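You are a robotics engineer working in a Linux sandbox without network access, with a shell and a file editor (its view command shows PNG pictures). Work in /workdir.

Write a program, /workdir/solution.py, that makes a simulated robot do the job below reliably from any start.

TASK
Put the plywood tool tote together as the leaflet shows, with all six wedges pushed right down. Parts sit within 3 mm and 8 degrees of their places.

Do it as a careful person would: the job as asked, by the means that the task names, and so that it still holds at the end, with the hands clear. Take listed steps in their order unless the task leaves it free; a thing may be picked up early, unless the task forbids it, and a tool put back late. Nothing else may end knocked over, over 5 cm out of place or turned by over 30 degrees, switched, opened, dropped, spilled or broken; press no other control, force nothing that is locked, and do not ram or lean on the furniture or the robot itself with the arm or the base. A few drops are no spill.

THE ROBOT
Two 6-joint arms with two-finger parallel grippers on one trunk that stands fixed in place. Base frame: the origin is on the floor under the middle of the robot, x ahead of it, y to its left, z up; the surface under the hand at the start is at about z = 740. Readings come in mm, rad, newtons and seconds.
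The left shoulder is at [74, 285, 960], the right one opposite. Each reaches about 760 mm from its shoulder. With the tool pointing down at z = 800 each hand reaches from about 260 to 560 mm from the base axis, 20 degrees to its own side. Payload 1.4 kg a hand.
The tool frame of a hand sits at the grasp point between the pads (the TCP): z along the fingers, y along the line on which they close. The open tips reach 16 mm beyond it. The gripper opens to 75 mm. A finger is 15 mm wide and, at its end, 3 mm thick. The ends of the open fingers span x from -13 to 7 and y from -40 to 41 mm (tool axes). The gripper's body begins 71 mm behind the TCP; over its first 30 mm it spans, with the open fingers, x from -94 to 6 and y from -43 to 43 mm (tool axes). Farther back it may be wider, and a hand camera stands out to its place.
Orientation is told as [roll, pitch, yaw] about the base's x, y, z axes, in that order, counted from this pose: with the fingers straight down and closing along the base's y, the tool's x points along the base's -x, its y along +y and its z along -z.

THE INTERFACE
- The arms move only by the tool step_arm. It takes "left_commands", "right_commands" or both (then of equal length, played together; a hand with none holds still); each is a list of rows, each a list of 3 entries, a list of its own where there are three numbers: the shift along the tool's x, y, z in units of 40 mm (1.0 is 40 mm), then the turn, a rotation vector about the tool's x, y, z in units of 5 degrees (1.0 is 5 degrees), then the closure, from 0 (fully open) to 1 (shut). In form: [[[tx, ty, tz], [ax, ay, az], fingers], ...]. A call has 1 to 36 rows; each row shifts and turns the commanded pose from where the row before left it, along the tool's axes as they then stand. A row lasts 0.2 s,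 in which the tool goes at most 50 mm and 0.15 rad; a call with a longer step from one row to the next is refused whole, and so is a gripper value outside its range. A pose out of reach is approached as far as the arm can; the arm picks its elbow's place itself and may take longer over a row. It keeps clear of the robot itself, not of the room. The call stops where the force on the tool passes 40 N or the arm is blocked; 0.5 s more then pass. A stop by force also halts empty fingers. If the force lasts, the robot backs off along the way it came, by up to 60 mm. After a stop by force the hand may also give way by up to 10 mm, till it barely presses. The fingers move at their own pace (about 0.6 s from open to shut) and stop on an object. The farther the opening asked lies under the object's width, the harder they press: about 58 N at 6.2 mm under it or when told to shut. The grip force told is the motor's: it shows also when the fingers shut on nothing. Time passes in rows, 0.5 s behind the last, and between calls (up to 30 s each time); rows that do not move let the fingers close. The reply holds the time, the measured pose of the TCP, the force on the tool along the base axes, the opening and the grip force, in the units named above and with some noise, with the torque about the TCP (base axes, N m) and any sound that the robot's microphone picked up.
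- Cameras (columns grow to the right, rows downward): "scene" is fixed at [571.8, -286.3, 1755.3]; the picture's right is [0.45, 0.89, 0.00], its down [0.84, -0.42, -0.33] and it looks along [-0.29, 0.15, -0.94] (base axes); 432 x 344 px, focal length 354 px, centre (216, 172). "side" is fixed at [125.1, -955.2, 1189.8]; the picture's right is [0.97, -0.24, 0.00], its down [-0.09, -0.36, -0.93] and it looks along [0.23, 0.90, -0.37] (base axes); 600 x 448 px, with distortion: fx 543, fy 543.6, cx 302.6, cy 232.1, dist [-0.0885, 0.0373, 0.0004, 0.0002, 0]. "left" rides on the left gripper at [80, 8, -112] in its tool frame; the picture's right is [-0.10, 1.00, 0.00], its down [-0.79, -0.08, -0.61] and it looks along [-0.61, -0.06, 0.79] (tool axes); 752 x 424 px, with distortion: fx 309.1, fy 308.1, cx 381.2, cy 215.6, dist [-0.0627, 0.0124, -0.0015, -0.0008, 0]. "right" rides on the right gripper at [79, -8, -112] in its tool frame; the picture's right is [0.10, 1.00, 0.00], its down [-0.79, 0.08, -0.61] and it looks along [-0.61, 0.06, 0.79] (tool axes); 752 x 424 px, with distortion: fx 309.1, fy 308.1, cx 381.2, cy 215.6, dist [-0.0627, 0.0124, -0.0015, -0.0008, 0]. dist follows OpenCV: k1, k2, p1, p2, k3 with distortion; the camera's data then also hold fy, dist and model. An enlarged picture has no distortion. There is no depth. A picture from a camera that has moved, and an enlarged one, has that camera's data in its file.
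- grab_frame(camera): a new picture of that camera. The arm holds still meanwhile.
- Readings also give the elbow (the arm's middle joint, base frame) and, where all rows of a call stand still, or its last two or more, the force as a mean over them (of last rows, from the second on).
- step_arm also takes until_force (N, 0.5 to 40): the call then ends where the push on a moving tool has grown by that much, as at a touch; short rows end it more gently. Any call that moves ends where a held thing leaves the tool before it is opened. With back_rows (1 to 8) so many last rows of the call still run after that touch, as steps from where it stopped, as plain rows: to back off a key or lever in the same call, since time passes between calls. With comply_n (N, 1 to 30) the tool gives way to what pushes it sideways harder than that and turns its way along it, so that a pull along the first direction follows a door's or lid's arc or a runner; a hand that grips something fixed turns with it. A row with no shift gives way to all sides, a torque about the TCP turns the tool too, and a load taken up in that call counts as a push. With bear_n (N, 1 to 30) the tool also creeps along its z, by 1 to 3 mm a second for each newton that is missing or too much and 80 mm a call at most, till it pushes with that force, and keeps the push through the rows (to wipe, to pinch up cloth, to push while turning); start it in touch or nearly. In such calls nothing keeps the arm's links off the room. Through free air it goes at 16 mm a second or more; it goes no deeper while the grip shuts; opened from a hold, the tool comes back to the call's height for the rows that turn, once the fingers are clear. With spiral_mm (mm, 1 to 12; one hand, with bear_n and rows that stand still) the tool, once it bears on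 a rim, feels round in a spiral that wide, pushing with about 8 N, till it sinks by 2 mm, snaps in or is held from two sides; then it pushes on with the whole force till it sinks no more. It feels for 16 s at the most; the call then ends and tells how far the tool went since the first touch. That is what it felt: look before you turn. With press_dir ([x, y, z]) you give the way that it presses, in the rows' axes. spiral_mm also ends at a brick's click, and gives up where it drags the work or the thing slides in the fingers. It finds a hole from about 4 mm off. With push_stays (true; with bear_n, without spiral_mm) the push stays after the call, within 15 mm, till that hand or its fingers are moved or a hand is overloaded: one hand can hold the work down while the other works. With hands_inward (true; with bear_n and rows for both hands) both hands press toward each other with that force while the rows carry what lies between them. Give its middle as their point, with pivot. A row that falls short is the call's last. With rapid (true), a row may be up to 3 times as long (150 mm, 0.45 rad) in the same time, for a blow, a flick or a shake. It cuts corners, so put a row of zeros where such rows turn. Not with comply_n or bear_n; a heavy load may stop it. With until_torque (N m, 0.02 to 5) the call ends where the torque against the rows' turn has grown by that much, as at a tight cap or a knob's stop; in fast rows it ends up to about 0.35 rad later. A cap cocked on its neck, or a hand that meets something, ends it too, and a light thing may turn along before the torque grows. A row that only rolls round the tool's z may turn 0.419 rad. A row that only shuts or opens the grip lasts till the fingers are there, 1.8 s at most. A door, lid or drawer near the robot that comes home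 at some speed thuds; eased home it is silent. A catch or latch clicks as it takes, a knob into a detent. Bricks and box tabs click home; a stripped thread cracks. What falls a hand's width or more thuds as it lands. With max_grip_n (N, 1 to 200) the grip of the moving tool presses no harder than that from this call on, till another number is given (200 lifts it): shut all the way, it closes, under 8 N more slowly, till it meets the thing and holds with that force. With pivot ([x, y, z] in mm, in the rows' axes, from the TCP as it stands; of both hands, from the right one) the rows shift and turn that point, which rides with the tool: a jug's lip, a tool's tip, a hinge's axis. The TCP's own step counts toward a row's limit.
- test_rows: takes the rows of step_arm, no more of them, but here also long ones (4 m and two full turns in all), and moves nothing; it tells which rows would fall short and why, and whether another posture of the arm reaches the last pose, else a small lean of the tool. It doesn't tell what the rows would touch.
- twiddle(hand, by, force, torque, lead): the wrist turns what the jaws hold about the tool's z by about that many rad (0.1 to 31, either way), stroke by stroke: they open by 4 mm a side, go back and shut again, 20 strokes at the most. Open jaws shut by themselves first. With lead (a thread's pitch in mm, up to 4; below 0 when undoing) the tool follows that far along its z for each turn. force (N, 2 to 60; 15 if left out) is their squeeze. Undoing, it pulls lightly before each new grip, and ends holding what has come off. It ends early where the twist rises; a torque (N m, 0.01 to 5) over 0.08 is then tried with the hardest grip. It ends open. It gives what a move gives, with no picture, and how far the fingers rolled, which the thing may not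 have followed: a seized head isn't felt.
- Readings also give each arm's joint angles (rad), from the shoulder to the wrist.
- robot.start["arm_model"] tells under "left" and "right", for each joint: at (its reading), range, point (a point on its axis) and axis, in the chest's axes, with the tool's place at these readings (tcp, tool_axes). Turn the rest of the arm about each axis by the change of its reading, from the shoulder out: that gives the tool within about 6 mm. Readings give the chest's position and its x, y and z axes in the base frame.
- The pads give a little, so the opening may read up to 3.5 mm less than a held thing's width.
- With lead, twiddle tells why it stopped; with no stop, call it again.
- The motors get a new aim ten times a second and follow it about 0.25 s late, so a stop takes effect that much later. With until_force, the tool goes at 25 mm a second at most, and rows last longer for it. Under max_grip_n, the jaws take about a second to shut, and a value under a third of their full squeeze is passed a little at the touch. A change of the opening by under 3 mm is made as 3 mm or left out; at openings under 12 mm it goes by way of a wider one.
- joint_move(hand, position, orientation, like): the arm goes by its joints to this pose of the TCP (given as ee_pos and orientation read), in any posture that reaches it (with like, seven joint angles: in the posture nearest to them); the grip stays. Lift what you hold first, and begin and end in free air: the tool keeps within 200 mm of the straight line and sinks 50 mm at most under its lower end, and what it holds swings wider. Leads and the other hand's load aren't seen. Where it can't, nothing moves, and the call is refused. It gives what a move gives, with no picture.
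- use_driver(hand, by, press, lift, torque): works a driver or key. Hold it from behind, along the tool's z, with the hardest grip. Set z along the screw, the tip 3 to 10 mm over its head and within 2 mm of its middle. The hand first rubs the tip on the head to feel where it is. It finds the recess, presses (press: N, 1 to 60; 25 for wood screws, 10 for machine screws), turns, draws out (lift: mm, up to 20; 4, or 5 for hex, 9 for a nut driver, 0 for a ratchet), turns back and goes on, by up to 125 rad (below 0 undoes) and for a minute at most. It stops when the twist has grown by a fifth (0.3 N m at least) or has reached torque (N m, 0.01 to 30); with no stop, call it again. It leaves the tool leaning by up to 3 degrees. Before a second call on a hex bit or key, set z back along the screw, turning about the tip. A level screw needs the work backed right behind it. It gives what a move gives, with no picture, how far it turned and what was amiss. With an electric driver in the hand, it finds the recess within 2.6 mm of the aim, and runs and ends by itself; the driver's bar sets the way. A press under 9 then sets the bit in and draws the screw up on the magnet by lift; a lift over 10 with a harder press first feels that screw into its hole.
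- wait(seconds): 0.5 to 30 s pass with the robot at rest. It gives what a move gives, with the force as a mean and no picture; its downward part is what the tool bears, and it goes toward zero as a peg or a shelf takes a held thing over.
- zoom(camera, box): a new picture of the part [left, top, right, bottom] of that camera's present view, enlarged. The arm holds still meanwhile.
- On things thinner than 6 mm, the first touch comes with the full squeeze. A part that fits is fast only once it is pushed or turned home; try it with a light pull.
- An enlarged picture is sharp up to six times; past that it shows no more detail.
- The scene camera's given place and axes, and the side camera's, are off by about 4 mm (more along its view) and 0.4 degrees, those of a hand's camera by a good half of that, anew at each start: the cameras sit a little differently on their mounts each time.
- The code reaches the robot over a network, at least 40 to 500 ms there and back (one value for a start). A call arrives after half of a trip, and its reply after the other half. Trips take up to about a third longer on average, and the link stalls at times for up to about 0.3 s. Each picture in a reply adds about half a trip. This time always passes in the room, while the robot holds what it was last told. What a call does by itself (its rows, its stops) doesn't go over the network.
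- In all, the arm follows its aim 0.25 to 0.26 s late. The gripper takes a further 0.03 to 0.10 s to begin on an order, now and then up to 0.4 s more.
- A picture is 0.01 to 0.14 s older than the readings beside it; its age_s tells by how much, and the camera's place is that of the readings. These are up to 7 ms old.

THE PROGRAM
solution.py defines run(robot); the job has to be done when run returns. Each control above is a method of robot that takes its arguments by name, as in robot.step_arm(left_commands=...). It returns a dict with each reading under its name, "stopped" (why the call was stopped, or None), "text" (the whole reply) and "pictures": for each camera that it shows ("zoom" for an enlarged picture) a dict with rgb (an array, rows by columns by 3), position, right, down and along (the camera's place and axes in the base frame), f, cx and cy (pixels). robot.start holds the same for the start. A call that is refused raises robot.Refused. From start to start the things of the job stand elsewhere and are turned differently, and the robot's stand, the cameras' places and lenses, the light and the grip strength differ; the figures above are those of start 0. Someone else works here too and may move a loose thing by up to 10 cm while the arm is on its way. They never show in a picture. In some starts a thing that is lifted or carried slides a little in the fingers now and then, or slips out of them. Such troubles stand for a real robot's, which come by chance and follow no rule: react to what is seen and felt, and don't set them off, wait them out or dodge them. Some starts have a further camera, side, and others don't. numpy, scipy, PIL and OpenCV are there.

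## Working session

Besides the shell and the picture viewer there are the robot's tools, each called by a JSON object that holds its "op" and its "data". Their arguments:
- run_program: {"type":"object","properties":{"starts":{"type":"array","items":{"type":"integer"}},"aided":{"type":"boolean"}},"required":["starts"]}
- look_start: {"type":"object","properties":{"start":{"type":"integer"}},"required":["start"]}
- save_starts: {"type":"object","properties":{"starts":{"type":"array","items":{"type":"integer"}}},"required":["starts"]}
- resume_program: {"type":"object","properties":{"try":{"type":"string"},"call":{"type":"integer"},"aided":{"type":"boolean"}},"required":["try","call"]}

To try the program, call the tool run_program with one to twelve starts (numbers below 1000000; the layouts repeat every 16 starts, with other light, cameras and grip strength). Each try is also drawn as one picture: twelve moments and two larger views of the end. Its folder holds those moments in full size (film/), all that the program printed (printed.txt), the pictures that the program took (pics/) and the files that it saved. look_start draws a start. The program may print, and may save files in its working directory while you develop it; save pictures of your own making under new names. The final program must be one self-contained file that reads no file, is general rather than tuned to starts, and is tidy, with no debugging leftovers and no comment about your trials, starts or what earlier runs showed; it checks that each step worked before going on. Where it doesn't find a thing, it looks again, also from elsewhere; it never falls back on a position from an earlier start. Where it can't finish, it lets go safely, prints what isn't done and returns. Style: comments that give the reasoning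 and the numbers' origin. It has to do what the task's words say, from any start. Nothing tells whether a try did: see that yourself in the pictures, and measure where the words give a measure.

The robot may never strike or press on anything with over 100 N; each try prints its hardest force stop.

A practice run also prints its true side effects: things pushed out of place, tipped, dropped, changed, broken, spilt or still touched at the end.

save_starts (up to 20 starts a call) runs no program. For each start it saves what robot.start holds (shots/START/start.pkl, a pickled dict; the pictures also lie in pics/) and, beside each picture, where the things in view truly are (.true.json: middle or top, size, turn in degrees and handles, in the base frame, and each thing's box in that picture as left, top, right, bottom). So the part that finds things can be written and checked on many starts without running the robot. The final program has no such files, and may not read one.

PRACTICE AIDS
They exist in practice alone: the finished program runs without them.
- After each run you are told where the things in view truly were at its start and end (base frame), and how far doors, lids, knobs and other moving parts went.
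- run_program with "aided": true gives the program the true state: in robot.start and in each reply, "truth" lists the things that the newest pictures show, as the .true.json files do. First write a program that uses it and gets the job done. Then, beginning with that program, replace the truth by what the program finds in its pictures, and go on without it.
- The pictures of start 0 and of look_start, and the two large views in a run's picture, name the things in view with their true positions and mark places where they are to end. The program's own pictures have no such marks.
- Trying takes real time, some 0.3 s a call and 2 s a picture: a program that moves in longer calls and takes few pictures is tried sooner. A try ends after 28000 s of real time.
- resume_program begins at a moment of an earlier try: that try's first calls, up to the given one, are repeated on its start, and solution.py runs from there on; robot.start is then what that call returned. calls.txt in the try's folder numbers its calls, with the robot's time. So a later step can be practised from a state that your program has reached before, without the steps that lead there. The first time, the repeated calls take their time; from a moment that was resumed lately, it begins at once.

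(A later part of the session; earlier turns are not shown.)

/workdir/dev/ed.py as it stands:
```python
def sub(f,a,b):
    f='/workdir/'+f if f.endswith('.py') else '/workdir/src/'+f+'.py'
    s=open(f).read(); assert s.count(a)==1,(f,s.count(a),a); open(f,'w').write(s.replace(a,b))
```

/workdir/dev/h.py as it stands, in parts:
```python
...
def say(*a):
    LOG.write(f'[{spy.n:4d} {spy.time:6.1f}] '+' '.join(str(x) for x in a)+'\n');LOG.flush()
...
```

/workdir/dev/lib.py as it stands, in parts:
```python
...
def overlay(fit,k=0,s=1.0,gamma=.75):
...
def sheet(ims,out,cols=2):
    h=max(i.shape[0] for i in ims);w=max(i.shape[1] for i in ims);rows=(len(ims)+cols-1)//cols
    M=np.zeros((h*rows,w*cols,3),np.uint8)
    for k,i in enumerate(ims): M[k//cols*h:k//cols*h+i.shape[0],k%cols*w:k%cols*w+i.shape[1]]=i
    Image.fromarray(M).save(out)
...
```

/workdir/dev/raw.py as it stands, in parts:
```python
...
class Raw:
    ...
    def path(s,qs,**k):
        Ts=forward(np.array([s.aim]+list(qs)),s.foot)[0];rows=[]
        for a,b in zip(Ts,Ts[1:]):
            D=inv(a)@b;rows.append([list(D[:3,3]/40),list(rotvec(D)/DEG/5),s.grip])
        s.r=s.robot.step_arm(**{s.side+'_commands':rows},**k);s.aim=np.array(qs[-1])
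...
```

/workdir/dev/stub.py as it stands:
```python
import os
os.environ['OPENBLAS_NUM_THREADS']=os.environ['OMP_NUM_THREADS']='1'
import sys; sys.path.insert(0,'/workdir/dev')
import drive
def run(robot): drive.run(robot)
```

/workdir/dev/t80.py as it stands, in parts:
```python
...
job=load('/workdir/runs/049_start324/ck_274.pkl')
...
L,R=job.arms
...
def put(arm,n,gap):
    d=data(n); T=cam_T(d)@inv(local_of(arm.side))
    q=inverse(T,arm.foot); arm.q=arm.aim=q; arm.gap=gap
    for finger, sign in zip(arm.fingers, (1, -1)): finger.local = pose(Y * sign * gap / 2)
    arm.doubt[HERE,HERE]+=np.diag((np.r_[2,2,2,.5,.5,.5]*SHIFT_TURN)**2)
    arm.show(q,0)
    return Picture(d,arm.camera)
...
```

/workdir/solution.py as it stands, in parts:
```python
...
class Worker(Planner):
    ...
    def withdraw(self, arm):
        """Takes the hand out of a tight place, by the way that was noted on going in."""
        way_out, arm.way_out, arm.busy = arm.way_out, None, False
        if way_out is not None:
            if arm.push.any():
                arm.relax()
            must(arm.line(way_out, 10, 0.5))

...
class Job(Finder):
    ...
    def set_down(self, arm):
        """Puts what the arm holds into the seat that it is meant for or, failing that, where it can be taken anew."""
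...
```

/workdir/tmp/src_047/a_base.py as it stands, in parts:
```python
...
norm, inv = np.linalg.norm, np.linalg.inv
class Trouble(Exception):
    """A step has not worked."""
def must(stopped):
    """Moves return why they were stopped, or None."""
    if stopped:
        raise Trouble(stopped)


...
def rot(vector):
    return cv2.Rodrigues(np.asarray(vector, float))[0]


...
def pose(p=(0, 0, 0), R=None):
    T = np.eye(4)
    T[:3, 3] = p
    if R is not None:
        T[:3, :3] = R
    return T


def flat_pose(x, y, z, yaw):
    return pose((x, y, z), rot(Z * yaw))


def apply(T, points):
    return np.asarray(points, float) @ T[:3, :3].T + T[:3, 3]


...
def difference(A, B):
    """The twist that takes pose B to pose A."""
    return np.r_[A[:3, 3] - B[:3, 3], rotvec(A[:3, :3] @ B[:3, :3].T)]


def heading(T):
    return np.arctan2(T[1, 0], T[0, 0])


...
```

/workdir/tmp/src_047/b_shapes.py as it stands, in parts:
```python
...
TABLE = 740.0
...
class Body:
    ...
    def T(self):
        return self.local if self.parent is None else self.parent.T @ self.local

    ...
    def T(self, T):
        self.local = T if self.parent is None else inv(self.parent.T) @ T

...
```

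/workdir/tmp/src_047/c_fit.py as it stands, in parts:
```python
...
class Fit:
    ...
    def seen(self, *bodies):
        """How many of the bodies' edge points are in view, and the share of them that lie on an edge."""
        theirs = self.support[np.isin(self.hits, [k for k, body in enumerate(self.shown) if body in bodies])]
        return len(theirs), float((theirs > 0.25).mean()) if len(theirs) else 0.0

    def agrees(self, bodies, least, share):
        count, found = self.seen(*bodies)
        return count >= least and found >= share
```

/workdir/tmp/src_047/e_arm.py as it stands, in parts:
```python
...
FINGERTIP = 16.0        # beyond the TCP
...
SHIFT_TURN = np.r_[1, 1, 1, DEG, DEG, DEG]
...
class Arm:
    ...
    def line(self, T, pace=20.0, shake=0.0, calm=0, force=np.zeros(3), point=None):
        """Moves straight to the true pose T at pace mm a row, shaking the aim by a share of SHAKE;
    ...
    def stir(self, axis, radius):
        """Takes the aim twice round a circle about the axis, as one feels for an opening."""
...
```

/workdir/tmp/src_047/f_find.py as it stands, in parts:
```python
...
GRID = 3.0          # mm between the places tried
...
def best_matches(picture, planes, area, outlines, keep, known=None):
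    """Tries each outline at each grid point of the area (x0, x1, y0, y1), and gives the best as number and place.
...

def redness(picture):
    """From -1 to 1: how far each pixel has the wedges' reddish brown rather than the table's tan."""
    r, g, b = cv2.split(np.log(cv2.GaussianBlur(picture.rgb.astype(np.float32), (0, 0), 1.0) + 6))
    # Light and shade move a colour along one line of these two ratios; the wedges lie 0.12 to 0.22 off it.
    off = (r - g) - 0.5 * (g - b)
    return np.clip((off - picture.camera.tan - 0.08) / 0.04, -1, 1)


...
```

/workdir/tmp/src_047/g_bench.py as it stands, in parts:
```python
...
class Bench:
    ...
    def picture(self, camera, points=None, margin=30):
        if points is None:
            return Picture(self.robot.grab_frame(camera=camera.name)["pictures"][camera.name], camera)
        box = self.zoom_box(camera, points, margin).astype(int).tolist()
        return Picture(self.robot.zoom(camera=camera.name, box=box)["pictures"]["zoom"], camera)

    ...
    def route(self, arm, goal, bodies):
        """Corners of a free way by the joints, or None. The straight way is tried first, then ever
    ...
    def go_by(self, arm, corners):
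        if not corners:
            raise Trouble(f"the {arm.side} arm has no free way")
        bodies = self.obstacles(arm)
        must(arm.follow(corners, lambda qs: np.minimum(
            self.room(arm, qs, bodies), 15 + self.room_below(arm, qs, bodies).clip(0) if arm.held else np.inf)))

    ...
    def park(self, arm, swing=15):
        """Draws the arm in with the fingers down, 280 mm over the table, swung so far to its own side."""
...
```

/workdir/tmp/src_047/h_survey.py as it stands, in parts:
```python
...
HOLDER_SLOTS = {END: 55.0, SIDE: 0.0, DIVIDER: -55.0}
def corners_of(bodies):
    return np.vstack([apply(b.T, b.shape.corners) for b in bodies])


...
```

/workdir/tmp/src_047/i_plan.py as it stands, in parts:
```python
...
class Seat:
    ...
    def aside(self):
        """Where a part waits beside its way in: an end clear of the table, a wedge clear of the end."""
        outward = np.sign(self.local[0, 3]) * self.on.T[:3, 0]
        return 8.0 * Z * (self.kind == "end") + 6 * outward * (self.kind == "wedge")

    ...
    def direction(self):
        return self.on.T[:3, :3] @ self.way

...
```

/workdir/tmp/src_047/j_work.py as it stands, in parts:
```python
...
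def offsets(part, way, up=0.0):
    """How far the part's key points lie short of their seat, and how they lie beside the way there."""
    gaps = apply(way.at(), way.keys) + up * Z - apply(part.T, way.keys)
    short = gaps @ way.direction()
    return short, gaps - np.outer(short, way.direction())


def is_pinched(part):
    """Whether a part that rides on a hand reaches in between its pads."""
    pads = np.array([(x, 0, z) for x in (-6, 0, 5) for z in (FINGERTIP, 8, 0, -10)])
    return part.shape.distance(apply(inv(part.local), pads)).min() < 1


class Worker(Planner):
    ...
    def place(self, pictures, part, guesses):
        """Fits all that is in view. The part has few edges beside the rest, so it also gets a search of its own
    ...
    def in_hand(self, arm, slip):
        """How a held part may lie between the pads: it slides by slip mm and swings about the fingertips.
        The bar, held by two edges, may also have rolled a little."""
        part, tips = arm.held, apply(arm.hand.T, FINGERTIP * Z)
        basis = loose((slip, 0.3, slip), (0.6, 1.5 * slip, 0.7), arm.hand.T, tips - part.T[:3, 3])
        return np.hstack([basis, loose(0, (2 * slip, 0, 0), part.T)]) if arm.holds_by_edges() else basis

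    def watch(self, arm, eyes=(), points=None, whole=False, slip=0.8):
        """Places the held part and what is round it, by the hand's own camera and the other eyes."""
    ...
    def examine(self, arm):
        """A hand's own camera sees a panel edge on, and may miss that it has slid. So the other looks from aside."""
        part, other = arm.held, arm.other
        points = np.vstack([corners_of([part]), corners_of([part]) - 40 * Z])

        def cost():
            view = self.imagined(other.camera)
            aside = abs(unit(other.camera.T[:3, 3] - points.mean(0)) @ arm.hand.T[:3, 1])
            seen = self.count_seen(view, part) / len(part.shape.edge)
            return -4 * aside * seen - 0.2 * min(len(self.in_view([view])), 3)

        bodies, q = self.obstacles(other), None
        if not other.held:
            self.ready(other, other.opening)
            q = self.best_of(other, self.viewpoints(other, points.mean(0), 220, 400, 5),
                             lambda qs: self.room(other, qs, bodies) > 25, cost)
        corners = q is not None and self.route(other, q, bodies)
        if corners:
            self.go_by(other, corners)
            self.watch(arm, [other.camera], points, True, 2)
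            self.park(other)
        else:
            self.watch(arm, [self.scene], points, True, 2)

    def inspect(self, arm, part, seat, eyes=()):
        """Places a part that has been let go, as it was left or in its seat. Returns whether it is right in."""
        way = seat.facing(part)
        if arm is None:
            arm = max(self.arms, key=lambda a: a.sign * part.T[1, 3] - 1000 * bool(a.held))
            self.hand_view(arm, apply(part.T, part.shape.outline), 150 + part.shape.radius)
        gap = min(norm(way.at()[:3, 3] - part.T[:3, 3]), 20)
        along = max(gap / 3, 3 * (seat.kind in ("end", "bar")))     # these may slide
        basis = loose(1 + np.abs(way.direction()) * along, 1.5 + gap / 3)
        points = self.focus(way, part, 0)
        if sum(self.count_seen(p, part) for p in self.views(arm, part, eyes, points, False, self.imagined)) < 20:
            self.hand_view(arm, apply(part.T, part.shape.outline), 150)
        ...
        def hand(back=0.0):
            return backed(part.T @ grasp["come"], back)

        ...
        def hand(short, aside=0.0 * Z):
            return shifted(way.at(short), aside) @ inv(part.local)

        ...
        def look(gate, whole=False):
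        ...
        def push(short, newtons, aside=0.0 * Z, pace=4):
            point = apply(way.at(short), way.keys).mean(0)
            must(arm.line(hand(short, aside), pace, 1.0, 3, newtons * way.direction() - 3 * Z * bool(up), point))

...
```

View /workdir/tmp/m1.png

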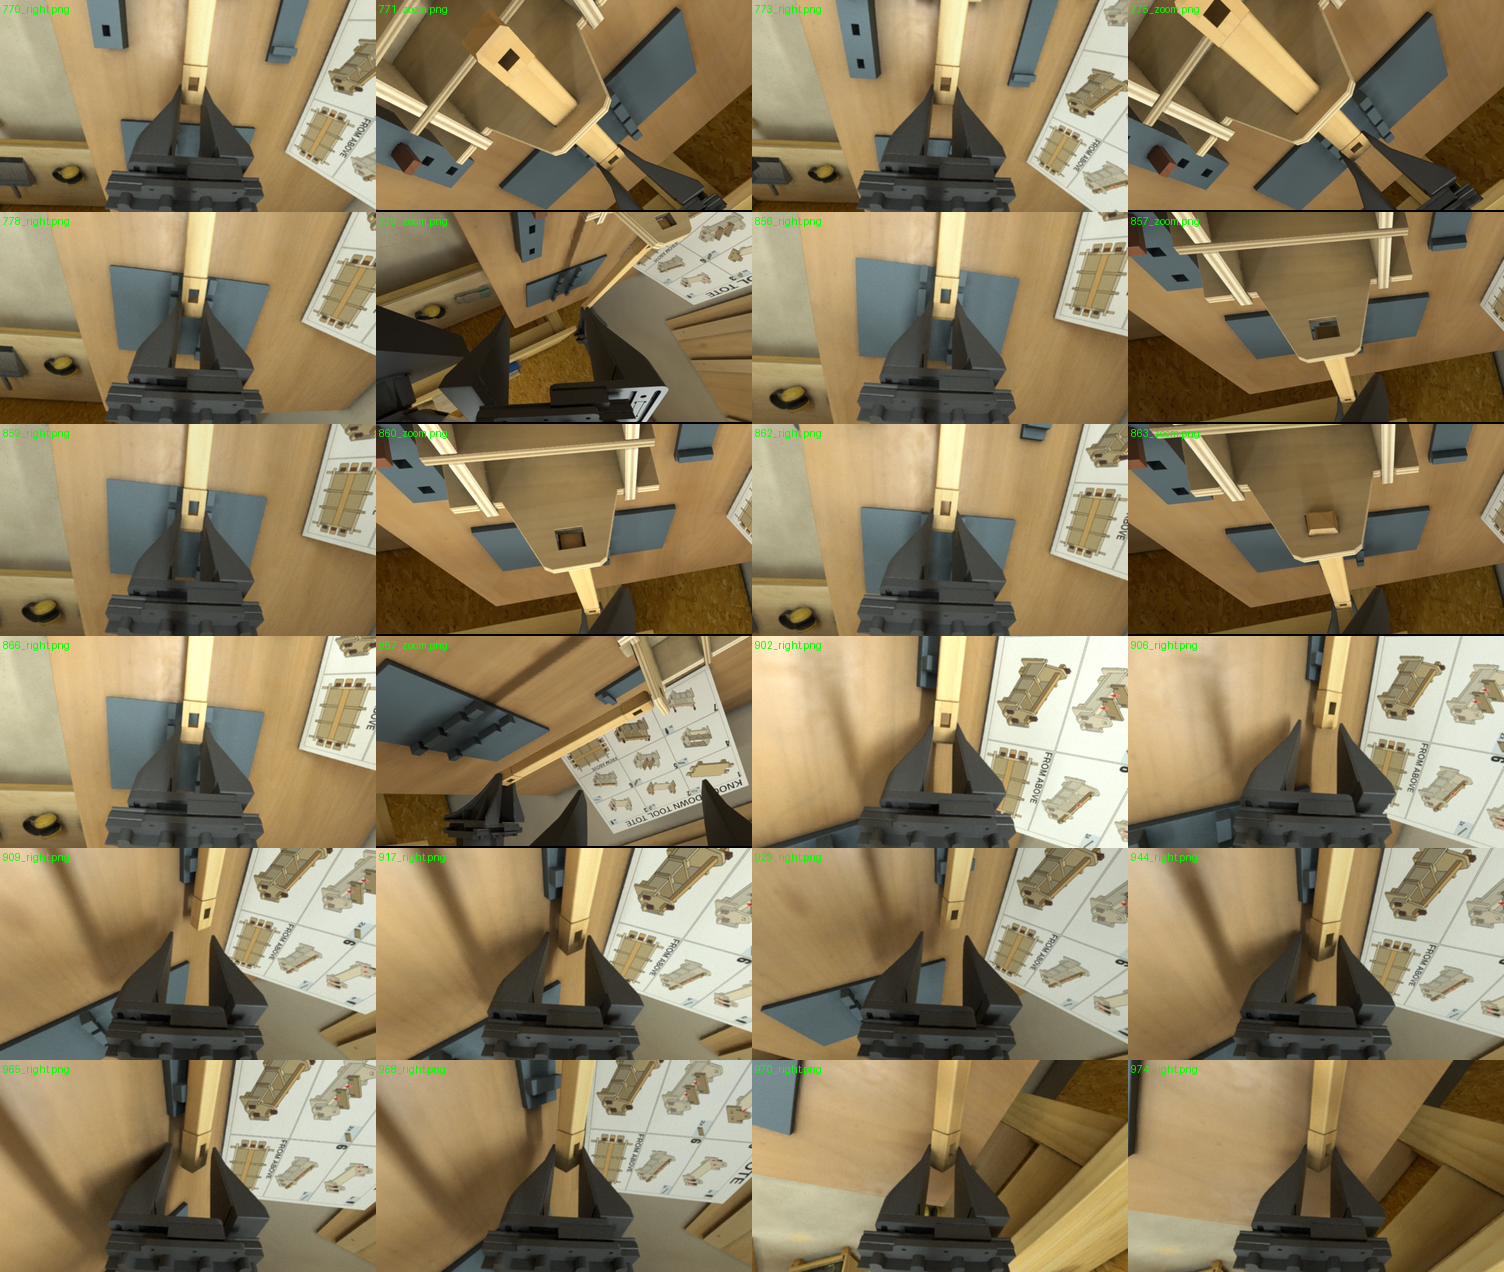

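View /workdir/tmp/m2.png

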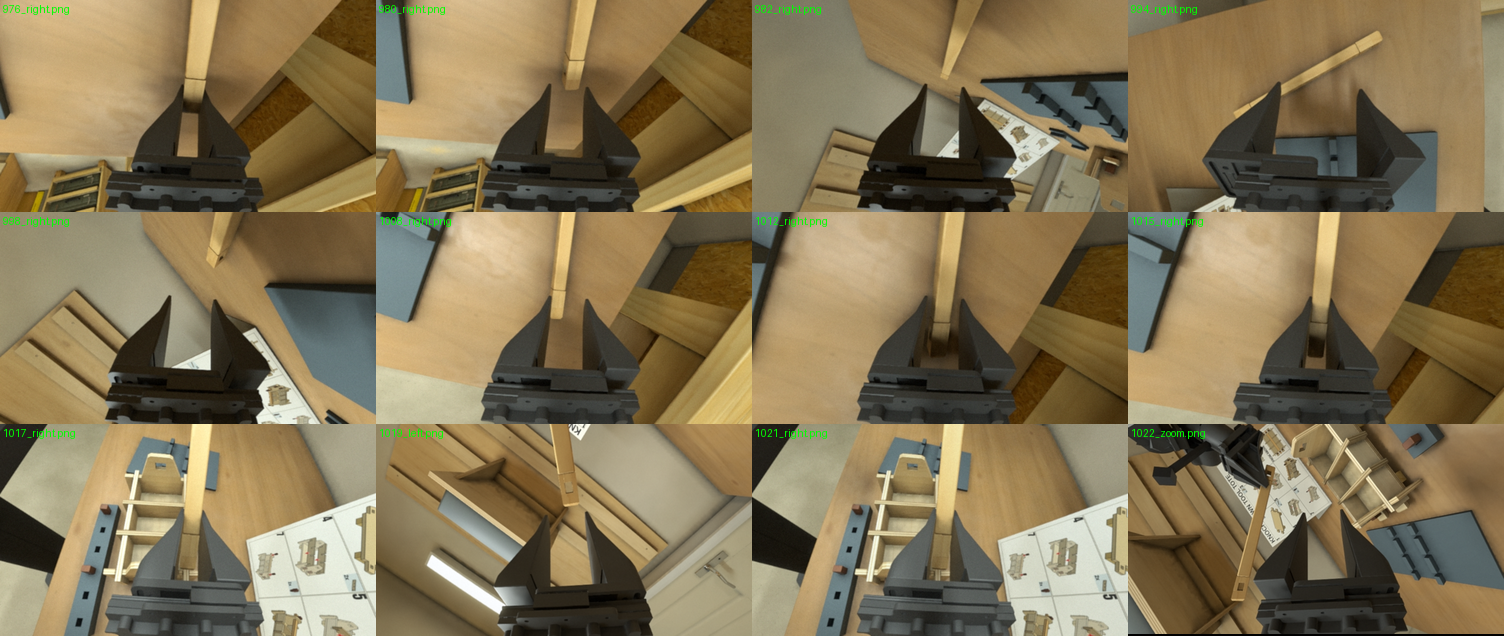

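```bash
cd /workdir; for f in $(grep -l "drags" runs/0[3-4]*/log.txt); do echo "== $f"; grep -n "drags" $f | cut -d: -f1 | while read n; do sed -n "$((n>40?n-40:1)),${n}p" $f | grep -E "   at |stirred|way bar|TROUBLE" | tail -5 | cut -c1-150; done; done 2>/dev/null | head -90; grep -n "BAR = \|^BAR\|WINDOW\|HOLE_X" src/b_shapes.py | head -20; grep -c . /dev/null; grep -l "drags" runs/04[5-9]*/printed.txt | wc -l; ls -d runs/04[5-9]* | wc -l
```

```text
== runs/049_start324/log.txt
[ 749 1182.2]    at [263.6] [[-0.0, 6.2, 2.3]] [-0.7 -1.2  0.3] bias [ 0.   0.  -0.1  0.  -0.   0.1]
[ 753 1188.7]    at [251.8] [[-0.0, -0.9, -0.3]] [ 0.3 -0.2  0.2] bias [ 0.1 -0.2 -0.3  0.3 -0.1  0. ]
[ 756 1192.5]    at [240.9] [[-0.0, 0.2, -1.0]] [ 0.2 -0.2  0.5] bias [ 0.1 -0.2 -0.3  0.3 -0.1  0. ]
[ 759 1196.2]    at [232.] [[-0.0, 0.3, -1.0]] [0.4 0.1 2.8] bias [ 0.1 -0.2 -0.3  0.3 -0.1  0. ]
[ 759 1196.2] TROUBLE the bar drags the tote along
[ 783 1238.5]    at [245.] [[-0.0, 3.0, 7.6]] [ 0.3 -1.   0.6] bias [ 0. -0. -0.  0. -0.  0.]
[ 785 1246.4]    stirred 2.5 [-3.  0.  6.]
[ 787 1246.4]    at [240.7] [[-0.0, -0.3, -0.8]] [ 0.6 -1.   0.4] bias [ 0. -0. -0.  0. -0.  0.]
[ 790 1250.2]    at [229.1] [[-0.0, 0.2, -0.6]] [0.8 0.3 1.5] bias [ 0. -0. -0.  0. -0.  0.]
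[ 790 1250.2] TROUBLE the bar drags the tote along
101:HOLE_X = 116.0          # wedge holes, from the middle of the floor or the bar
107:WINDOW_Z = 126.0        # middle of the ends' windows
122:BAR = Shape([box(-100, 100, -10, 10, -8, 8)] + mirrored(pierced_tongue(0, 10, -8, 8)), 6, 1.2, 9)
0
4
28
```

```bash
cd /workdir; python - <<'EOF'
import glob,re
# all bar feeds of logged runs: how far the bar stood after each of the four long steps
n=0
for f in sorted(glob.glob('runs/0[34]*/log.txt')):
    L=open(f).read().splitlines(); cur=None
    for l in L:
        if '  way ' in l:
            if cur: print(f[5:-8],' '.join(cur))
            cur=[] if 'way bar' in l else None
        elif cur is not None:
            m=re.search(r'   at \[\s*([-\d.]+)\s*\] \[\[(.*?)\]\] \[(.*?)\]',l)
            if m and 45<float(m[1])<243:
                b=[float(x) for x in m[2].split(',')]; a=[float(x) for x in m[3].split()]
                cur.append(f"{float(m[1]):.0f}({b[1]:.0f},{b[2]:.0f})")
            if 'TROUBLE' in l: cur.append('!'+l.split('TROUBLE')[1][5:18])
    if cur: print(f[5:-8],' '.join(cur))
EOF
```

```text
030_start7 233(-0,-1) 188(0,-2) 145(1,-3) 101(1,-4) 59(0,-1) 59(0,-2)
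031_start13 238(0,-1) 188(0,-1) 145(1,-1) 100(1,-2) 58(0,-1) 58(-0,-0)
031_start4 239(-0,-1) 190(0,-1) 147(-0,-2) 104(0,-2) 61(0,-2) 60(-0,-2) 45(-0,-2)
033_start16 236(-0,-1) 187(0,-1) 143(-1,-2) 100(-0,-2) 58(-1,-0) 57(-2,-2)
034_start22 238(0,-0) 190(-0,-1) 146(0,-1) 102(1,-2) 59(1,-2) 59(1,-2)
035_start44 237(-0,-1) 190(0,-1) 145(-0,-2) 100(1,-2) 56(1,-2) 56(-0,-2)
036_start43 238(0,-1) 193(-0,-1) 145(-0,-1) 104(0,-2) 60(0,-1) 60(-1,-1) 46(-0,-0)
036_start50 237(0,-0) 189(1,-0) 146(0,-1) 103(0,1) 60(0,-1) 60(-2,-2)
036_start58 243(1,0) 232(-1,-1) 189(1,-1) 144(1,-2) 100(1,-2) 60(1,0) 60(1,1) 46(1,0)
038_start31 236(-0,-1) 188(-0,-1) 144(0,-1) 101(1,-0) 57(-0,-1) 58(-2,-3)
038_start33 238(0,-1) 189(1,-1) 144(0,-2) 100(1,-0) 58(1,0) 57(-0,-4)
038_start41 235(-0,-1) 190(-0,-1) 146(0,-2) 103(1,-2) 60(-1,-2) 60(-1,-2)
038_start56 240(-0,-1) 191(-0,-1) 144(0,-3) 102(1,-3) 60(2,-0) 60(1,-2) 47(1,1)
039_start46 232(-0,-1) 187(0,-2) 145(-1,-2) 101(-1,-2) 60(-0,-1) 59(-0,-1)
039_start57 238(-0,-1) 188(-0,-0) 145(0,-1) 102(1,0) 59(0,-2) 59(-1,-3)
039_start66 238(0,-1) 188(1,-1) 144(1,-2) 101(0,-0) 58(0,-0) 58(0,-4)
039_start72 233(0,0) 195(-1,-2) 144(-0,-2) 102(0,-4) 59(1,-5) 59(1,-4)
041_start48 237(-1,-1) 187(-0,-1) 142(-0,-2) 101(1,-1) 58(0,-2) 58(-1,-3) !right hand ha !left hand has
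041_start49 237(0,-0) 189(0,-0) 146(1,-0) 101(0,0) 57(1,-1) 57(-0,-3)
041_start52 233(-1,-1) 188(0,-1) 144(-0,-1) 101(-0,-2) 58(1,-1) 58(-1,-2)
041_start62 236(-1,-0) 190(-0,-1) 145(-1,-2) 101(-1,-2) 59(0,-0) 59(-1,-0)
044_start204 239(-0,-2) 188(-0,-1) 144(1,-2) 100(0,-2) 58(-0,-1) 58(-1,-2)
044_start220 238(-0,-2) 187(-0,-2) 144(1,-3) 100(-0,-3) 57(0,-3) 57(-0,-4)
049_start312 233(-1,-1) 190(0,-2) 144(0,-4) 103(1,-4) 62(2,-2) 62(0,-2) 46(-0,-0)
049_start324 241(0,-1) 232(0,-1) !bar drags the
049_start324 241(-0,-1) 229(0,-1) !bar drags the
049_start324 234(-1,-2) 190(-0,-1) 146(0,-1) 102(0,-2) 58(2,-2) 58(1,-2)
```

```bash
cd /workdir; cat dev/ed.py; sed -n 95,135p src/b_shapes.py; python - <<'EOF'
import sys; sys.path.insert(0,'dev')
from ed import sub
sub('f_find','''def redness(picture):''','''def places_in_plane(picture, part, reach, keep=8):
    """The best poses for a part that may have slid by reach, and turned, in the plane of its faces."""
    face = np.sign(apply(inv(part.T), picture.camera.T[:3, 3])[1])
    e = part.shape.edge[np.maximum(face * part.shape.edge[:, 7], face * part.shape.edge[:, 10]) > 0.99]
    e = e[np.random.default_rng(0).permutation(len(e))[:110]]
    middle = part.shape.middle * (1, 0, 1) + np.median(e[:, 1]) * Y
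    flat = pose(middle, rot(X * np.pi / 2))
    points, along = apply(inv(flat), e[:, :3]), e[:, 3:6] @ flat[:3, :3]
    spins = np.arange(-np.pi, np.pi, 1.5 * GRID / part.shape.radius)
    outlines = np.array([np.c_[points @ rot(Z * spin)[:2].T, np.arctan2(along[:, 1], along[:, 0]) + spin, 0 * e[:, 0]]
                         for spin in spins])
    matches = best_matches(picture, [part.T @ flat], reach * np.array([-1, 1, -1, 1]), outlines, keep)
    return [part.T @ flat @ pose(place, rot(Z * spins[k])) @ inv(flat) for k, place in matches]


def redness(picture):''')
sub('j_work','''        corners = q is not None and self.route(other, q, bodies)
        if corners:
            self.go_by(other, corners)
            self.watch(arm, [other.camera], points, True, 2)
            self.park(other)
        else:
            self.watch(arm, [self.scene], points, True, 2)
''','''        corners = q is not None and self.route(other, q, bodies)
        if corners:
            self.go_by(other, corners)
        eye = other.camera if corners else self.scene
        fit = self.watch(arm, [eye], points, True, 2)
        if part.shape in HOLDER_SLOTS and not fit.agrees([part], 25, 0.55):
            self.seek_in_hand(arm, [fit.pictures[0], self.picture(eye)])
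        if corners:
            self.park(other)

    def seek_in_hand(self, arm, pictures):
        """Places a panel that hangs by any part of it, at any angle. The last picture is the one from aside."""
        part, wide = arm.held, self.in_hand(arm, 3)
        places = [inv(arm.hand.T) @ T for T in places_in_plane(pictures[-1], part, 1.5 * part.shape.radius)]
        fit = self.place(pictures, part, [(local, wide) for local in [part.local] + places])
        arm.lie = part.local
        say("     sought in hand", (difference(inv(part.local @ arm.grasp["T"]), np.eye(4)) / SHIFT_TURN).round(1), fit.seen(part))
        return fit
''')
EOF
cat > dev/t81.py <<'EOF'
from t80 import *
job.floor.T=flat_pose(535,6,TABLE,heading(job.floor.T))
ims=[];queue=[]
job.picture=lambda cam,*a,**k: queue.pop(0)
put(R,236,75)
queue[:]=[put(L,281,L.gap)]; job.watch(L,slip=1.0)
queue[:]=[put(L,284,L.gap)]; job.watch(L,whole=True)
lie=L.lie
for a,b in [(286,287),(292,293),(328,329),(344,345),(351,352),(366,367),(382,383),(398,399)]:
    L.lie=L.held.local=lie
    ps=[put(L,a,L.gap),put(R,b,75)]
    queue[:]=ps; job.watch(L,[R.camera],corners_of([L.held]),True,2)
    t=time.time(); f=job.seek_in_hand(L,ps); print(a,'took',time.time()-t,'pinched',is_pinched(L.held), apply(inv(L.held.local),FINGERTIP*Z).round())
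    ims.append(overlay(f,1))
sheet(ims,'tmp/m1.png',2)
EOF
cd dev && python t81.py | grep -v "  fit"
```

```text
def sub(f,a,b):
    f='/workdir/'+f if f.endswith('.py') else '/workdir/src/'+f+'.py'
    s=open(f).read(); assert s.count(a)==1,(f,s.count(a),a); open(f,'w').write(s.replace(a,b))
    tip = np.vstack([box(122.3, 135, y0, y1, z0, z1), box(138, 138, y0 + 2, y1 - 2, z0 + 2, z1 - 2)])
    return [box(100, 109.7, y0, y1, z0, z1), box(109.7, 122.3, y0, y - 4.5, z0, z1),
            box(109.7, 122.3, y + 4.5, y1, z0, z1), tip]


TABLE = 740.0
HOLE_X = 116.0          # wedge holes, from the middle of the floor or the bar
END_X = 104.5           # middle of an end panel when it is home
TENON_Y = 30.0
SIDE_Y = 55.5
DIVIDER_X = 33.3
DECK_Z = 36.0           # top of the floor and its tenons over the table
WINDOW_Z = 126.0        # middle of the ends' windows
SHANK, HEAD = 21.0, 26.0

# The floor's frame lies on the table under its middle, x along it.
FLOOR = Shape([box(-100, 100, -60, 60, 24, 36)] + mirrored(
    [box(62, 82, -57, 57, 0, 24)] + pierced_tongue(TENON_Y, 13, 24, 36) + pierced_tongue(-TENON_Y, 13, 24, 36)), 6, 1.2)
# A panel's frame lies at the middle of its lower edge, x along that edge.
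END = Shape([strip(-80, 80, 0, 23.2), strip(-16.2, 16.2, 23.2, 36.8), strip(-80, 80, 36.8, 63),
             strip(-50.5, 50.5, 63, 90), slab([(-44, 90), (44, 90), (34.3, 117.2), (-34.3, 117.2)]),
             slab([(-28, 134.8), (28, 134.8), (24, 146), (18, 150), (-18, 150), (-24, 146)])] + mirrored(
    [strip(43.8, 80, 23.2, 36.8), strip(60.5, 80, 63, 90),
     slab([(10.8, 117.2), (34.3, 117.2), (28, 134.8), (10.8, 134.8)])]), 6)
SIDE = Shape([strip(-99.5, 99.5, 0, 27), strip(-28.3, 28.3, 27, 54)] + mirrored(
    [strip(109.5, 121, 0, 27), strip(38.3, 121, 27, 54)]), 6)
DIVIDER = Shape([strip(-50.5, 50.5, 0, 27), strip(-72, 72, 27, 54)] + mirrored([strip(60.5, 72, 0, 27)]), 6)
BAR = Shape([box(-100, 100, -10, 10, -8, 8)] + mirrored(pierced_tongue(0, 10, -8, 8)), 6, 1.2, 9)
# A wedge's frame lies under its head, x across the head's 12 mm.
WEDGE = Shape([box(-6, 6, -8, 8, 0, HEAD), box(-6, 6, -4.2, 4.2, -8.5, 0),
               np.vstack([box(-6, 6, -4.2, 4.2, -8.5, -8.5), box(-4, 4, -3, 3, -SHANK, -SHANK)])], 3, 1.1, 4)
WEIGHTS = {END: 1.0, SIDE: 0.7, DIVIDER: 0.4, BAR: 0.55, WEDGE: 0.04}      # N, by their volumes at 0.65 g/cm3
BLOCK_HOLES = 46.0 * np.arange(6) - 115
BLOCK = Shape([box(-138, 138, -20, -5, 0, 28), box(-138, 138, 5, 20, 0, 28)] +
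              [box(max(x - 39, -138), x - 7, -5, 5, 0, 28) for x in BLOCK_HOLES] + [box(122, 138, -5, 5, 0, 28)], 7)
# A holder's x runs along its panels, which stand 55 mm apart on its 9 mm base.
HOLDER = Shape([box(-135, 135, -85, 85, 0, 9)] + mirrored(
    [box(24, 36, a, b, 9, 25) for a, b in ((-83, -60), (-50, -5), (5, 50), (60, 83))]), 8)
REST = Shape([box(-90, 90, -20, 20, 0, 9)] + mirrored([box(64, 76, -20, 20, 9, 19)]), 8)
# The leaflet's board leans back toward +x from its lower edge.
LEAFLET = Shape([np.array([(x + back, y, z) for x, z in ((0, 2), (148, 271))
grasp [[ -0.77   0.     0.64 -10.28]
 [  0.     1.     0.     0.  ]
 [ -0.64   0.    -0.77  82.26]
 [  0.     0.     0.     1.  ]] 61.0 8.8 [ 0.  0. 70.]
[   0    0.0]      in hand [ 0.5 -0.2  0.2  0.   1.3  0.4] (74, 0.6621621621621622)
[   0    0.0]      in hand [ 1.  -0.   0.2  0.7  0.3 -0.1] (84, 0.5833333333333334)
[   0    0.0]      in hand [ 0.9  0.   0.5  0.8  0.3 -0.3] (263, 0.24714828897338403)
[   0    0.0]      sought in hand [-60.7   1.  -51.4   2.3   1.3   0.7] (308, 0.5974025974025974)
286 took 1.6259849071502686 pinched True [ 13.   0. 148.]
[   0    0.0]      in hand [ 0.4 -0.   0.8  0.3  0.5 -0.7] (228, 0.13596491228070176)
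[   0    0.0]      sought in hand [-50.3  -1.3 -48.4   1.1 -34.1   0.2] (268, 0.5410447761194029)
292 took 1.9112017154693604 pinched True [ 13.  -2. 147.]
[   0    0.0]      in hand [ 2.9 -0.1  0.6 -0.2 -0.7 -0.9] (243, 0.18518518518518517)
[   0    0.0]      sought in hand [-50.6  -0.8 -49.4   1.9 -41.2  -0.5] (229, 0.7860262008733624)
328 took 1.0383849143981934 pinched True [ 13.  -1. 150.]
[   0    0.0]      in hand [ 0.7 -0.4 -1.  -1.6  1.1 -0.5] (229, 0.17903930131004367)
[   0    0.0]      sought in hand [-49.6  -0.5 -50.7   1.  -44.5  -1.3] (235, 0.9319148936170213)
344 took 0.8665924072265625 pinched True [ 11.  -1. 151.]
[   0    0.0]      in hand [ 0.6 -0.4  1.2 -1.   1.7 -1.4] (250, 0.212)
[   0    0.0]      sought in hand [-46.3  -0.2 -51.7   1.  -65.3  -2.1] (205, 0.9658536585365853)
351 took 0.5121920108795166 pinched True [  7.  -0. 156.]
[   0    0.0]      in hand [ 2.  -0.4 -0.6 -1.  -2.7 -1.4] (226, 0.21238938053097345)
[   0    0.0]      sought in hand [-44.7  -0.3 -53.5   0.1 -65.8  -1.8] (143, 0.9020979020979021)
366 took 0.7651779651641846 pinched True [  5.  -0. 156.]
[   0    0.0]      in hand [ 0.5 -0.5 -0.5 -1.1  1.8 -1.1] (235, 0.2297872340425532)
[   0    0.0]      sought in hand [-45.6  -0.5 -53.7   0.  -65.2  -1.5] (172, 0.8081395348837209)
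382 took 0.9790000915527344 pinched True [  6.  -0. 157.]
[   0    0.0]      in hand [-0.2 -0.4  0.8 -1.2  4.  -1. ] (248, 0.22580645161290322)
[   0    0.0]      sought in hand [-43.9  -0.3 -54.2   0.2 -65.1  -1.7] (211, 0.8009478672985783)
398 took 0.8246452808380127 pinched True [  4.  -0. 156.]Traceback (most recent call last):
  File "/workdir/dev/t81.py", line 15, in <module>
    sheet(ims,'tmp/m1.png',2)
    ~~~~~^^^^^^^^^^^^^^^^^^^^
  File "/workdir/dev/lib.py", line 26, in sheet
    Image.fromarray(M).save(out)
    ~~~~~~~~~~~~~~~~~~~~~~~^^^^^
    fp = builtins.open(filename, "w+b")
FileNotFoundError: [Errno 2] No such file or directory: 'tmp/m1.png'
```

```bash
cd /workdir; python - <<'EOF'
import sys; sys.path.insert(0,'dev')
from ed import sub
sub('j_work','''        arm.busy = True
        gates = [gate''','''        def slides(gate):
            """Takes the bar on toward the far window, or till it catches and takes the tote along. Borne on
            the near window's sill, it adds more to the tote's hold on the table than to its drag."""
            short = offsets(part, way)[0].max()
            for aim in [aim for aim in np.linspace(gates[0] - 30, gate + 20, 6) if aim < short - 5]:
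                must(arm.line(hand(aim, -3 * Z), 8, 0.8, 1))
                short = look(gates[0])
                if short > aim + 9:     # the joints' friction explains 7 mm
                    say("   CAUGHT")
                    # It is lifted off the sill and rattled over the place.
                    must(arm.line(hand(short + 3, 1.5 * Z), 3, 1.0, 3))
                    push(short - 6, 0, 1.5 * Z, 2)
                    must(arm.stir(way.direction(), 2.5))
                    look(gates[0])
                    return False
            return True

        arm.busy = True
        gates = [gate''')
sub('j_work','''                # Borne on the window's sill, the bar adds more to the tote's hold on the table than to its drag.
                for short in np.linspace(gates[0] - 15, gate + 20, 5)[1:]:
                    must(arm.line(hand(short, -3 * Z), 8, 0.8, 1))
                    if look(gates[0]) > short + 20:
                        raise Trouble("the bar drags the tote along")
''','''                if not any(slides(gate) for _ in range(4)):
                    raise Trouble("the bar drags the tote along")
''')
sub('j_work','''        fit = self.place(pictures, part, [(local, wide) for local in [part.local] + places])
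        arm.lie = part.local
        say("     sought in hand", (difference(inv(part.local @ arm.grasp["T"]), np.eye(4)) / SHIFT_TURN).round(1), fit.seen(part))
        return fit
''','''        self.place(pictures, part, [(local, wide) for local in [part.local] + places])
        arm.lie = part.local
        say("     sought in hand", (difference(inv(part.local @ arm.grasp["T"]), np.eye(4)) / SHIFT_TURN).round(1))
''')
sub('k_job','''        options = [[arm.goal]] * (arm.tries <= 2) + (places if arm.tries <= 3 else places[::-1])
''','''        options = [[arm.goal]] * (arm.tries <= 2) + (places if arm.tries <= 3 else places[::-1]) * (arm.tries <= 6)
''')
EOF
cat dev/drive.py; grep -n "def release" -A32 src/j_work.py; ls dev/e*.py; cat dev/e5.py | head -40
```

```text
"""dev driver: runs the job with checkpoints; settings in /workdir/dev/cfg.py"""
import h
from h import *
class Enough(Exception): pass
def run(robot):
    cfg={};exec(open('/workdir/dev/cfg.py').read(),cfg)
    h.OV=cfg.get('OV',True)
    h.VERBOSE=cfg.get('VERBOSE',False)
    lib.MOST_TROUBLES=cfg.get('TROUBLES',25)
    robot=begin(robot)
    step=Job.step;n=[0]
    def stepped(job):
        if job.steps: keep(f'ck_{robot.n}',job);say('CHECKPOINT',robot.n,'cpu',round(time.process_time()))
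        n[0]+=1
        if n[0]>cfg.get('STEPS',999): raise Enough('steps used')
        try: return step(job)
        except ValueError: say(traceback.format_exc());raise
    Job.step=stepped
    drop=cfg.get('DROP',{}).get(int(os.getcwd().split('start')[-1].split('_')[0]))
    if drop:
        bring=Worker.bring;seen=[]
        def dropping(job,arm,seat):
            if seat.kind==drop[0] and arm.held not in seen:
                seen.append(arm.held)
                if len(seen)==drop[1]:
                    way=job.best_way(arm,seat);T=shifted(way.at(way.depth+15),60*Z+4*way.aside())@inv(arm.held.local)
                    q=arm.reach(T,2)
                    if not spare(q)>0: q=arm.angles(shifted(T,-20*Z))
                    job.make_room(arm,[T])
                    c=np.array([arm.q]+job.route(arm,q,job.obstacles(arm)));g=np.r_[0,np.cumsum(travel_time(c[1:],c[:-1]))];u=g[-1]*drop[2]
                    job.go_by(arm,list(c[1:][g[1:]<u])+[np.array([np.interp(u,g,x) for x in c.T])])
                    say('DEV DROP',arm.held.T[:3,3].round());arm.set_opening(40);arm.set_opening(0);raise Trouble('dev drop')
            return bring(job,arm,seat)
        Worker.bring=dropping
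    def main():
        if cfg.get('RESUME'):
            job=load(cfg['RESUME']);attach(job,robot);patch(job);robot.n=int(cfg['RESUME'].split('_')[-1][:-4]);job.troubles=0
        else: job=Job(robot)
        if cfg.get('EXP'): exec(open(cfg['EXP']).read(),{**vars(h),'job':job,'robot':robot});return
        job.work();keep(f'end_{robot.n}',job)
    guarded(main)
446:    def release(self, arm):
447-        arm.held, arm.way_out = None, backed(arm.hand.T, arm.grasp["depth"] + 15)
448-        arm.set_opening(arm.grasp["width"] + arm.grasp["gape"])
449-        self.withdraw(arm)
450-
451-    def press(self, part, seat, newtons):
452-        """Presses the middle of the part's top down with shut fingertips. Returns the arm that did, if one can."""
453-        way, top = seat.facing(part), np.array([0, 0, part.shape.high[2]])
454-        turns = self.downward(900, 50)[:, :3, :3]
455-        # Leaning fingertips touch with the lowest side of their 12 x 6 mm end.
456-        touch = np.c_[np.tanh(-4 * turns[:, 2, :2]) * (5, 2.5) - (0.7, 0), np.full(len(turns), FINGERTIP)]
457-
458-        def hands(T, up):
459-            poses = np.tile(np.eye(4), (len(turns), 1, 1))
460-            poses[:, :3, :3], poses[:, :3, 3] = turns, apply(T, top) + up * Z - (turns @ touch[..., None])[..., 0]
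461-            return poses
462-
463-        costs = []
464-        for arm in self.arms:
465-            stages = [(hands(way.at(), 3), 0.0), (hands(part.T, 25), 0.0)]
466-            costs.append(self.rate(arm, stages, self.obstacles(arm, [part], other=False), 0.3) +
467-                         3 * (1 + turns[:, 2, 2]) + 0.1 * np.nan_to_num(travel_time(arm.reach(stages[1][0]), arm.q)))
468-        which, k = np.unravel_index(np.argmin(costs), (2, len(turns)))
469-        if costs[which][k] == np.inf:
470-            return None
471-        arm = self.arms[which]
472-        say("PRESS", arm.side, newtons, "lean", round(angle_between(turns[k, :, 2], -Z) / DEG), round(costs[which][k], 1))
473-        self.ready(arm, 0)
474-        self.make_room(arm, [hands(part.T, 0)[k]])
475-        self.travel(arm, arm.angles(hands(part.T, 25)[k]))
476-        self.inspect(arm, part, seat)
477-        arm.way_out, over = hands(part.T, 30)[k], hands(part.T, 5)[k]
478-        must(arm.settle(over, lambda: norm((arm.hand.T @ (*touch[k], 1) - over @ (*touch[k], 1))[:2]) / 1.5))
dev/e1.py
dev/e2.py
dev/e3.py
dev/e4.py
dev/e5.py
dev/ed.py
dev/exp1.py
# margin of the robot's own avoidance at the beam
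rng=np.random.default_rng(1)
for arm in job.arms:
    arm.error=np.zeros(36)
    n=0
    while n<14:
        H=job.downward(1,30)[0];H[:3,3]=(330,arm.sign*rng.uniform(-60,260),rng.uniform(775,800))
        poses=np.array([shifted(H,-d*X) for d in np.arange(0,170,5.)])
        q=inverse(poses,arm.foot)
        if not (spare(q)>3*DEG).all(): continue
        c,r=arm.balls(q,32.)
        cl=clearance(c,r,[job.trunk],60,table=False)
        if cl.min()>-8: continue
        n+=1
        now=forward(arm.aim,arm.foot)[0]
        ps=[now]+list(poses)
        steps=[inv(a)@b for a,b in zip(ps,ps[1:])]
        rows=[[(s[:3,3]/40).tolist(),(rotvec(s)/(5*DEG)).tolist(),1-32/75] for s in steps]
        try: rep=robot.test_rows(**{arm.side+'_commands':rows})
        except Exception as e: say('X',str(e)[:200]);continue
        k=cl.min(1)
        say(arm.side,H[:3,3].round(),'x',H[:3,0].round(1),'z',H[:3,2].round(1),'clear by row',{i+1:round(v) for i,v in enumerate(k) if -12<v<40},'ball',c[-1][cl[np.argmax(k<0)].argmin()].round() , cl[np.argmax(k<0)].argmin())
        say('   ',rep['text'][:420].replace('\n',' | '))
```

```bash
cd /workdir; cat > dev/e6.py <<'EOF'
# the bar through the near window, several times
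arm=[a for a in job.arms if a.held][0]
helper=Worker.helper_for
class Done(Exception): pass
def hf(self,a,way,gate):
    if way.kind=='bar' and gate!=way.gates[0]: raise Done()
    return helper(self,a,way,gate)
Worker.helper_for=hf
for k in range(4):
    arm.tries=0;arm.failures=[]
    try: job.set_down(arm)
    except Done: say('THROUGH',job.floor.T[:3,3].round())
    except Trouble as t: say('TROUBLE',t,job.floor.T[:3,3].round())
    job.withdraw(arm)
EOF
cat > dev/cfg.py <<'EOF'
OV=True
TROUBLES=7
DROP={}
RESUME='/workdir/runs/049_start324/ck_744.pkl'
EXP='/workdir/dev/e6.py'
EOF
cp dev/stub.py solution.py
```

```text
(no output)
```

{"op": "resume_program", "data": {"try": "049_start324", "call": 744}}

```text
start 324: the program ran to its end; ended at 1291 s after 75 calls; force stops 0; side effects: tote handle is still touched; picture: runs/050_start324/film.png
truly, at the start (base frame, mm): tote floor middle [551.0, 44.0, 758.0], turned -85.0 degrees; handle bar middle [688.0, -6.0, 767.0], turned -88.0 degrees; tote end middle [537.0, 385.0, 824.0], turned 0.0 degrees; tote side middle [537.0, 330.0, 776.0], turned 0.0 degrees; tote divider middle [537.0, 275.0, 776.0], turned 0.0 degrees; tote end middle [571.0, -401.0, 824.0], turned 12.0 degrees; tote side middle [560.0, -347.0, 776.0], turned 12.0 degrees; tote divider middle [549.0, -293.0, 776.0], turned 12.0 degrees; wedge middle [451.0, 124.0, 763.0], turned 41.0 degrees; wedge middle [448.0, 28.0, 763.0], turned 16.0 degrees; wedge middle [450.0, -19.0, 763.0], turned -17.0 degrees; wedge middle [418.0, -16.0, 770.0], turned -89.0 degrees; wedge middle [454.0, -90.0, 763.0], turned -28.0 degrees; wedge middle [420.0, -108.0, 770.0], turned -89.0 degrees; wedge block middle [418.0, 7.0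, 754.0], turned -89.0 degrees; left panel holder middle [537.0, 330.0, 752.0], turned -90.0 degrees
truly, at the end (base frame, mm): tote floor middle [528.0, 63.0, 758.0], turned -90.0 degrees; handle bar middle [525.0, 291.0, 869.0], turned -88.0 degrees; tote end middle [529.0, 166.0, 815.0], turned 0.0 degrees; tote side middle [473.0, 62.0, 803.0], turned -90.0 degrees; tote divider middle [528.0, 96.0, 803.0], turned 0.0 degrees; tote end middle [528.0, -44.0, 815.0], turned 0.0 degrees; tote side middle [584.0, 62.0, 803.0], turned 90.0 degrees; tote divider middle [528.0, 28.0, 803.0], turned 0.0 degrees; wedge middle [558.0, 179.0, 778.0], turned 90.0 degrees; wedge middle [400.0, 81.0, 770.0], turned 94.0 degrees; wedge middle [499.0, 179.0, 778.0], turned -90.0 degrees; wedge middle [408.0, -10.0, 770.0], turned -85.0 degrees; wedge middle [557.0, -54.0, 779.0], turned -90.0 degrees; wedge middle [498.0, -53.0, 779.0], turned -90.0 degrees; left panel holder middle [537.0, 329.0, 752.0], turned -90.0 degrees; wedge block middle [405.0, 13.0, 754.0], turned -85.0 degrees
```

```bash
cd /workdir; cp tmp/solution_047.py solution.py; grep -E "   at |stirred|way |TROUBLE|CAUGHT|THROUGH|fit.*floor:" runs/050_start324/log.txt | cut -c1-150
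```

```text
[ 745 1178.0]   way bar left 0 ask 0.8
[ 747 1182.2]   fit 0747_1 r 0.2s floor:[-2.7,3.1,0.0][0.0,0.0,0.4] end:[-3.0,2.9,0.0][-0.1,-0.0,0.4] side:[-1.9,2.3,-0.1][-0.0,-0.0,0.3] divid:[-3.2,
[ 749 1182.2]    at [263.4] [[-0.0, 6.4, 3.4]] [-0.9 -1.3  0.5] bias [ 0.   0.  -0.1  0.  -0.   0.1]
[ 754 1191.0]    at [251.9] [[-0.0, 0.9, -5.1]] [-0.4 -0.   0.2] bias [ 0.1 -0.1 -0.5  0.1  0.   0.2]
[ 759 1199.1]    at [251.4] [[-0.0, -2.6, 2.1]] [ 0.3 -0.1 -0.2] bias [ 0.   0.  -0.4  0.2  0.1  0.1]
[ 762 1202.6]    at [252.3] [[-0.0, 0.1, 0.8]] [ 0.  -0.2 -0.1] bias [ 0.   0.  -0.4  0.2  0.1  0.1]
[ 765 1206.5]    at [244.5] [[-0.0, 1.0, 6.4]] [ 0.4 -1.1  0.2] bias [ 0.   0.  -0.4  0.2  0.1  0.1]
[ 767 1214.2]    stirred 2.5 [-1. -0.  6.]
[ 769 1214.2]    at [238.6] [[-0.0, -0.1, -1.0]] [ 0.4 -1.2  0.4] bias [ 0.   0.  -0.4  0.2  0.1  0.1]
[ 772 1217.0]   fit 0772_8 lr 0.5s floor:[0.2,-1.1,0.0][0.0,0.0,-0.1] end:[0.4,-1.2,0.0][-0.1,0.0,-0.1] side:[0.2,-1.0,0.0][0.0,0.0,-0.1] divid:[0.2,-
[ 772 1217.0]    at [228.8] [[-0.0, 0.1, -1.0]] [0.5 0.2 0.9] bias [ 0.   0.  -0.4  0.2  0.1  0.1]
[ 772 1217.0]    CAUGHT
[ 777 1227.3]    at [228.6] [[-0.0, 0.1, -1.2]] [ 0.3 -0.6  0.6] bias [ 0.   0.  -0.4  0.2  0.1  0.1]
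[ 780 1230.1]    at [228.7] [[-0.0, 0.2, -1.1]] [0.4 0.2 0.7] bias [ 0.   0.  -0.4  0.2  0.1  0.1]
[ 780 1230.1]    CAUGHT
[ 785 1240.3]    at [229.3] [[-0.0, 0.4, -0.7]] [ 0.4 -0.9  0.8] bias [ 0.   0.  -0.4  0.2  0.1  0.1]
[ 788 1242.9]    at [229.2] [[-0.0, 0.5, -0.6]] [0.6 0.1 0.9] bias [ 0.   0.  -0.4  0.2  0.1  0.1]
[ 788 1242.9]    CAUGHT
[ 793 1253.1]    at [228.8] [[-0.0, 0.2, -1.4]] [ 0.5 -0.4  0.8] bias [ 0.   0.  -0.4  0.2  0.1  0.1]
[ 796 1255.7]    at [228.7] [[-0.0, 0.2, -1.3]] [0.4 0.1 0.8] bias [ 0.   0.  -0.4  0.2  0.1  0.1]
[ 796 1255.7]    CAUGHT
[ 801 1266.0]    at [228.8] [[-0.0, 0.2, -1.4]] [ 0.4 -0.6  0.7] bias [ 0.   0.  -0.4  0.2  0.1  0.1]
[ 801 1266.0] TROUBLE the bar drags the tote along [525.  15. 740.]
[ 806 1274.2]   fit 0806_6 l 0.4s floor:[1.2,0.4,0.0][0.0,0.0,0.3] side:[1.4,0.3,-0.0][-0.0,0.2,0.3] divid:[1.4,0.1,-0.0][0.4,0.0,0.2] end:[1.9,0.4,0.
[ 806 1274.2] TROUBLE the floor is not where it should be [526.  15. 740.]
[ 808 1277.5]   way bar left 0 ask 0.8
[ 810 1280.6]   fit 0810_7 r 0.4s floor:[-1.6,1.0,0.0][0.0,0.0,-0.9] block:[1.8,2.6,0.0][0.0,0.0,0.1] holde:[1.8,-0.3,0.0][0.0,0.0,-0.1] right:[0.7,-0
[ 812 1280.6]   fit 0812_8 lr 0.7s floor:[-2.0,1.0,0.0][0.0,0.0,0.3] block:[-1.0,-1.0,0.0][0.0,0.0,0.2] holde:[-1.3,0.2,0.0][0.0,0.0,-0.1] left:[1.1,0
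[ 812 1280.6] TROUBLE the floor is not where it should be [522.  17. 740.]
[ 814 1285.5]   way bar left 0 ask 0.8
[ 816 1287.7]   fit 0816_9 r 0.4s floor:[-1.2,-1.2,0.0][0.0,0.0,-0.3] block:[-0.2,2.1,0.0][0.0,0.0,-0.1] holde:[-0.5,1.2,0.0][0.0,0.0,0.2] end:[0.1,-1
[ 818 1287.7]   fit 0818_0 lr 0.8s floor:[-0.6,-1.1,0.0][0.0,0.0,0.1] block:[-1.2,-0.9,0.0][0.0,0.0,-0.3] end:[-1.4,-1.4,0.0][0.1,-0.0,0.2] side:[-0.5
[ 818 1287.7] TROUBLE the floor is not where it should be [520.  15. 740.]
```

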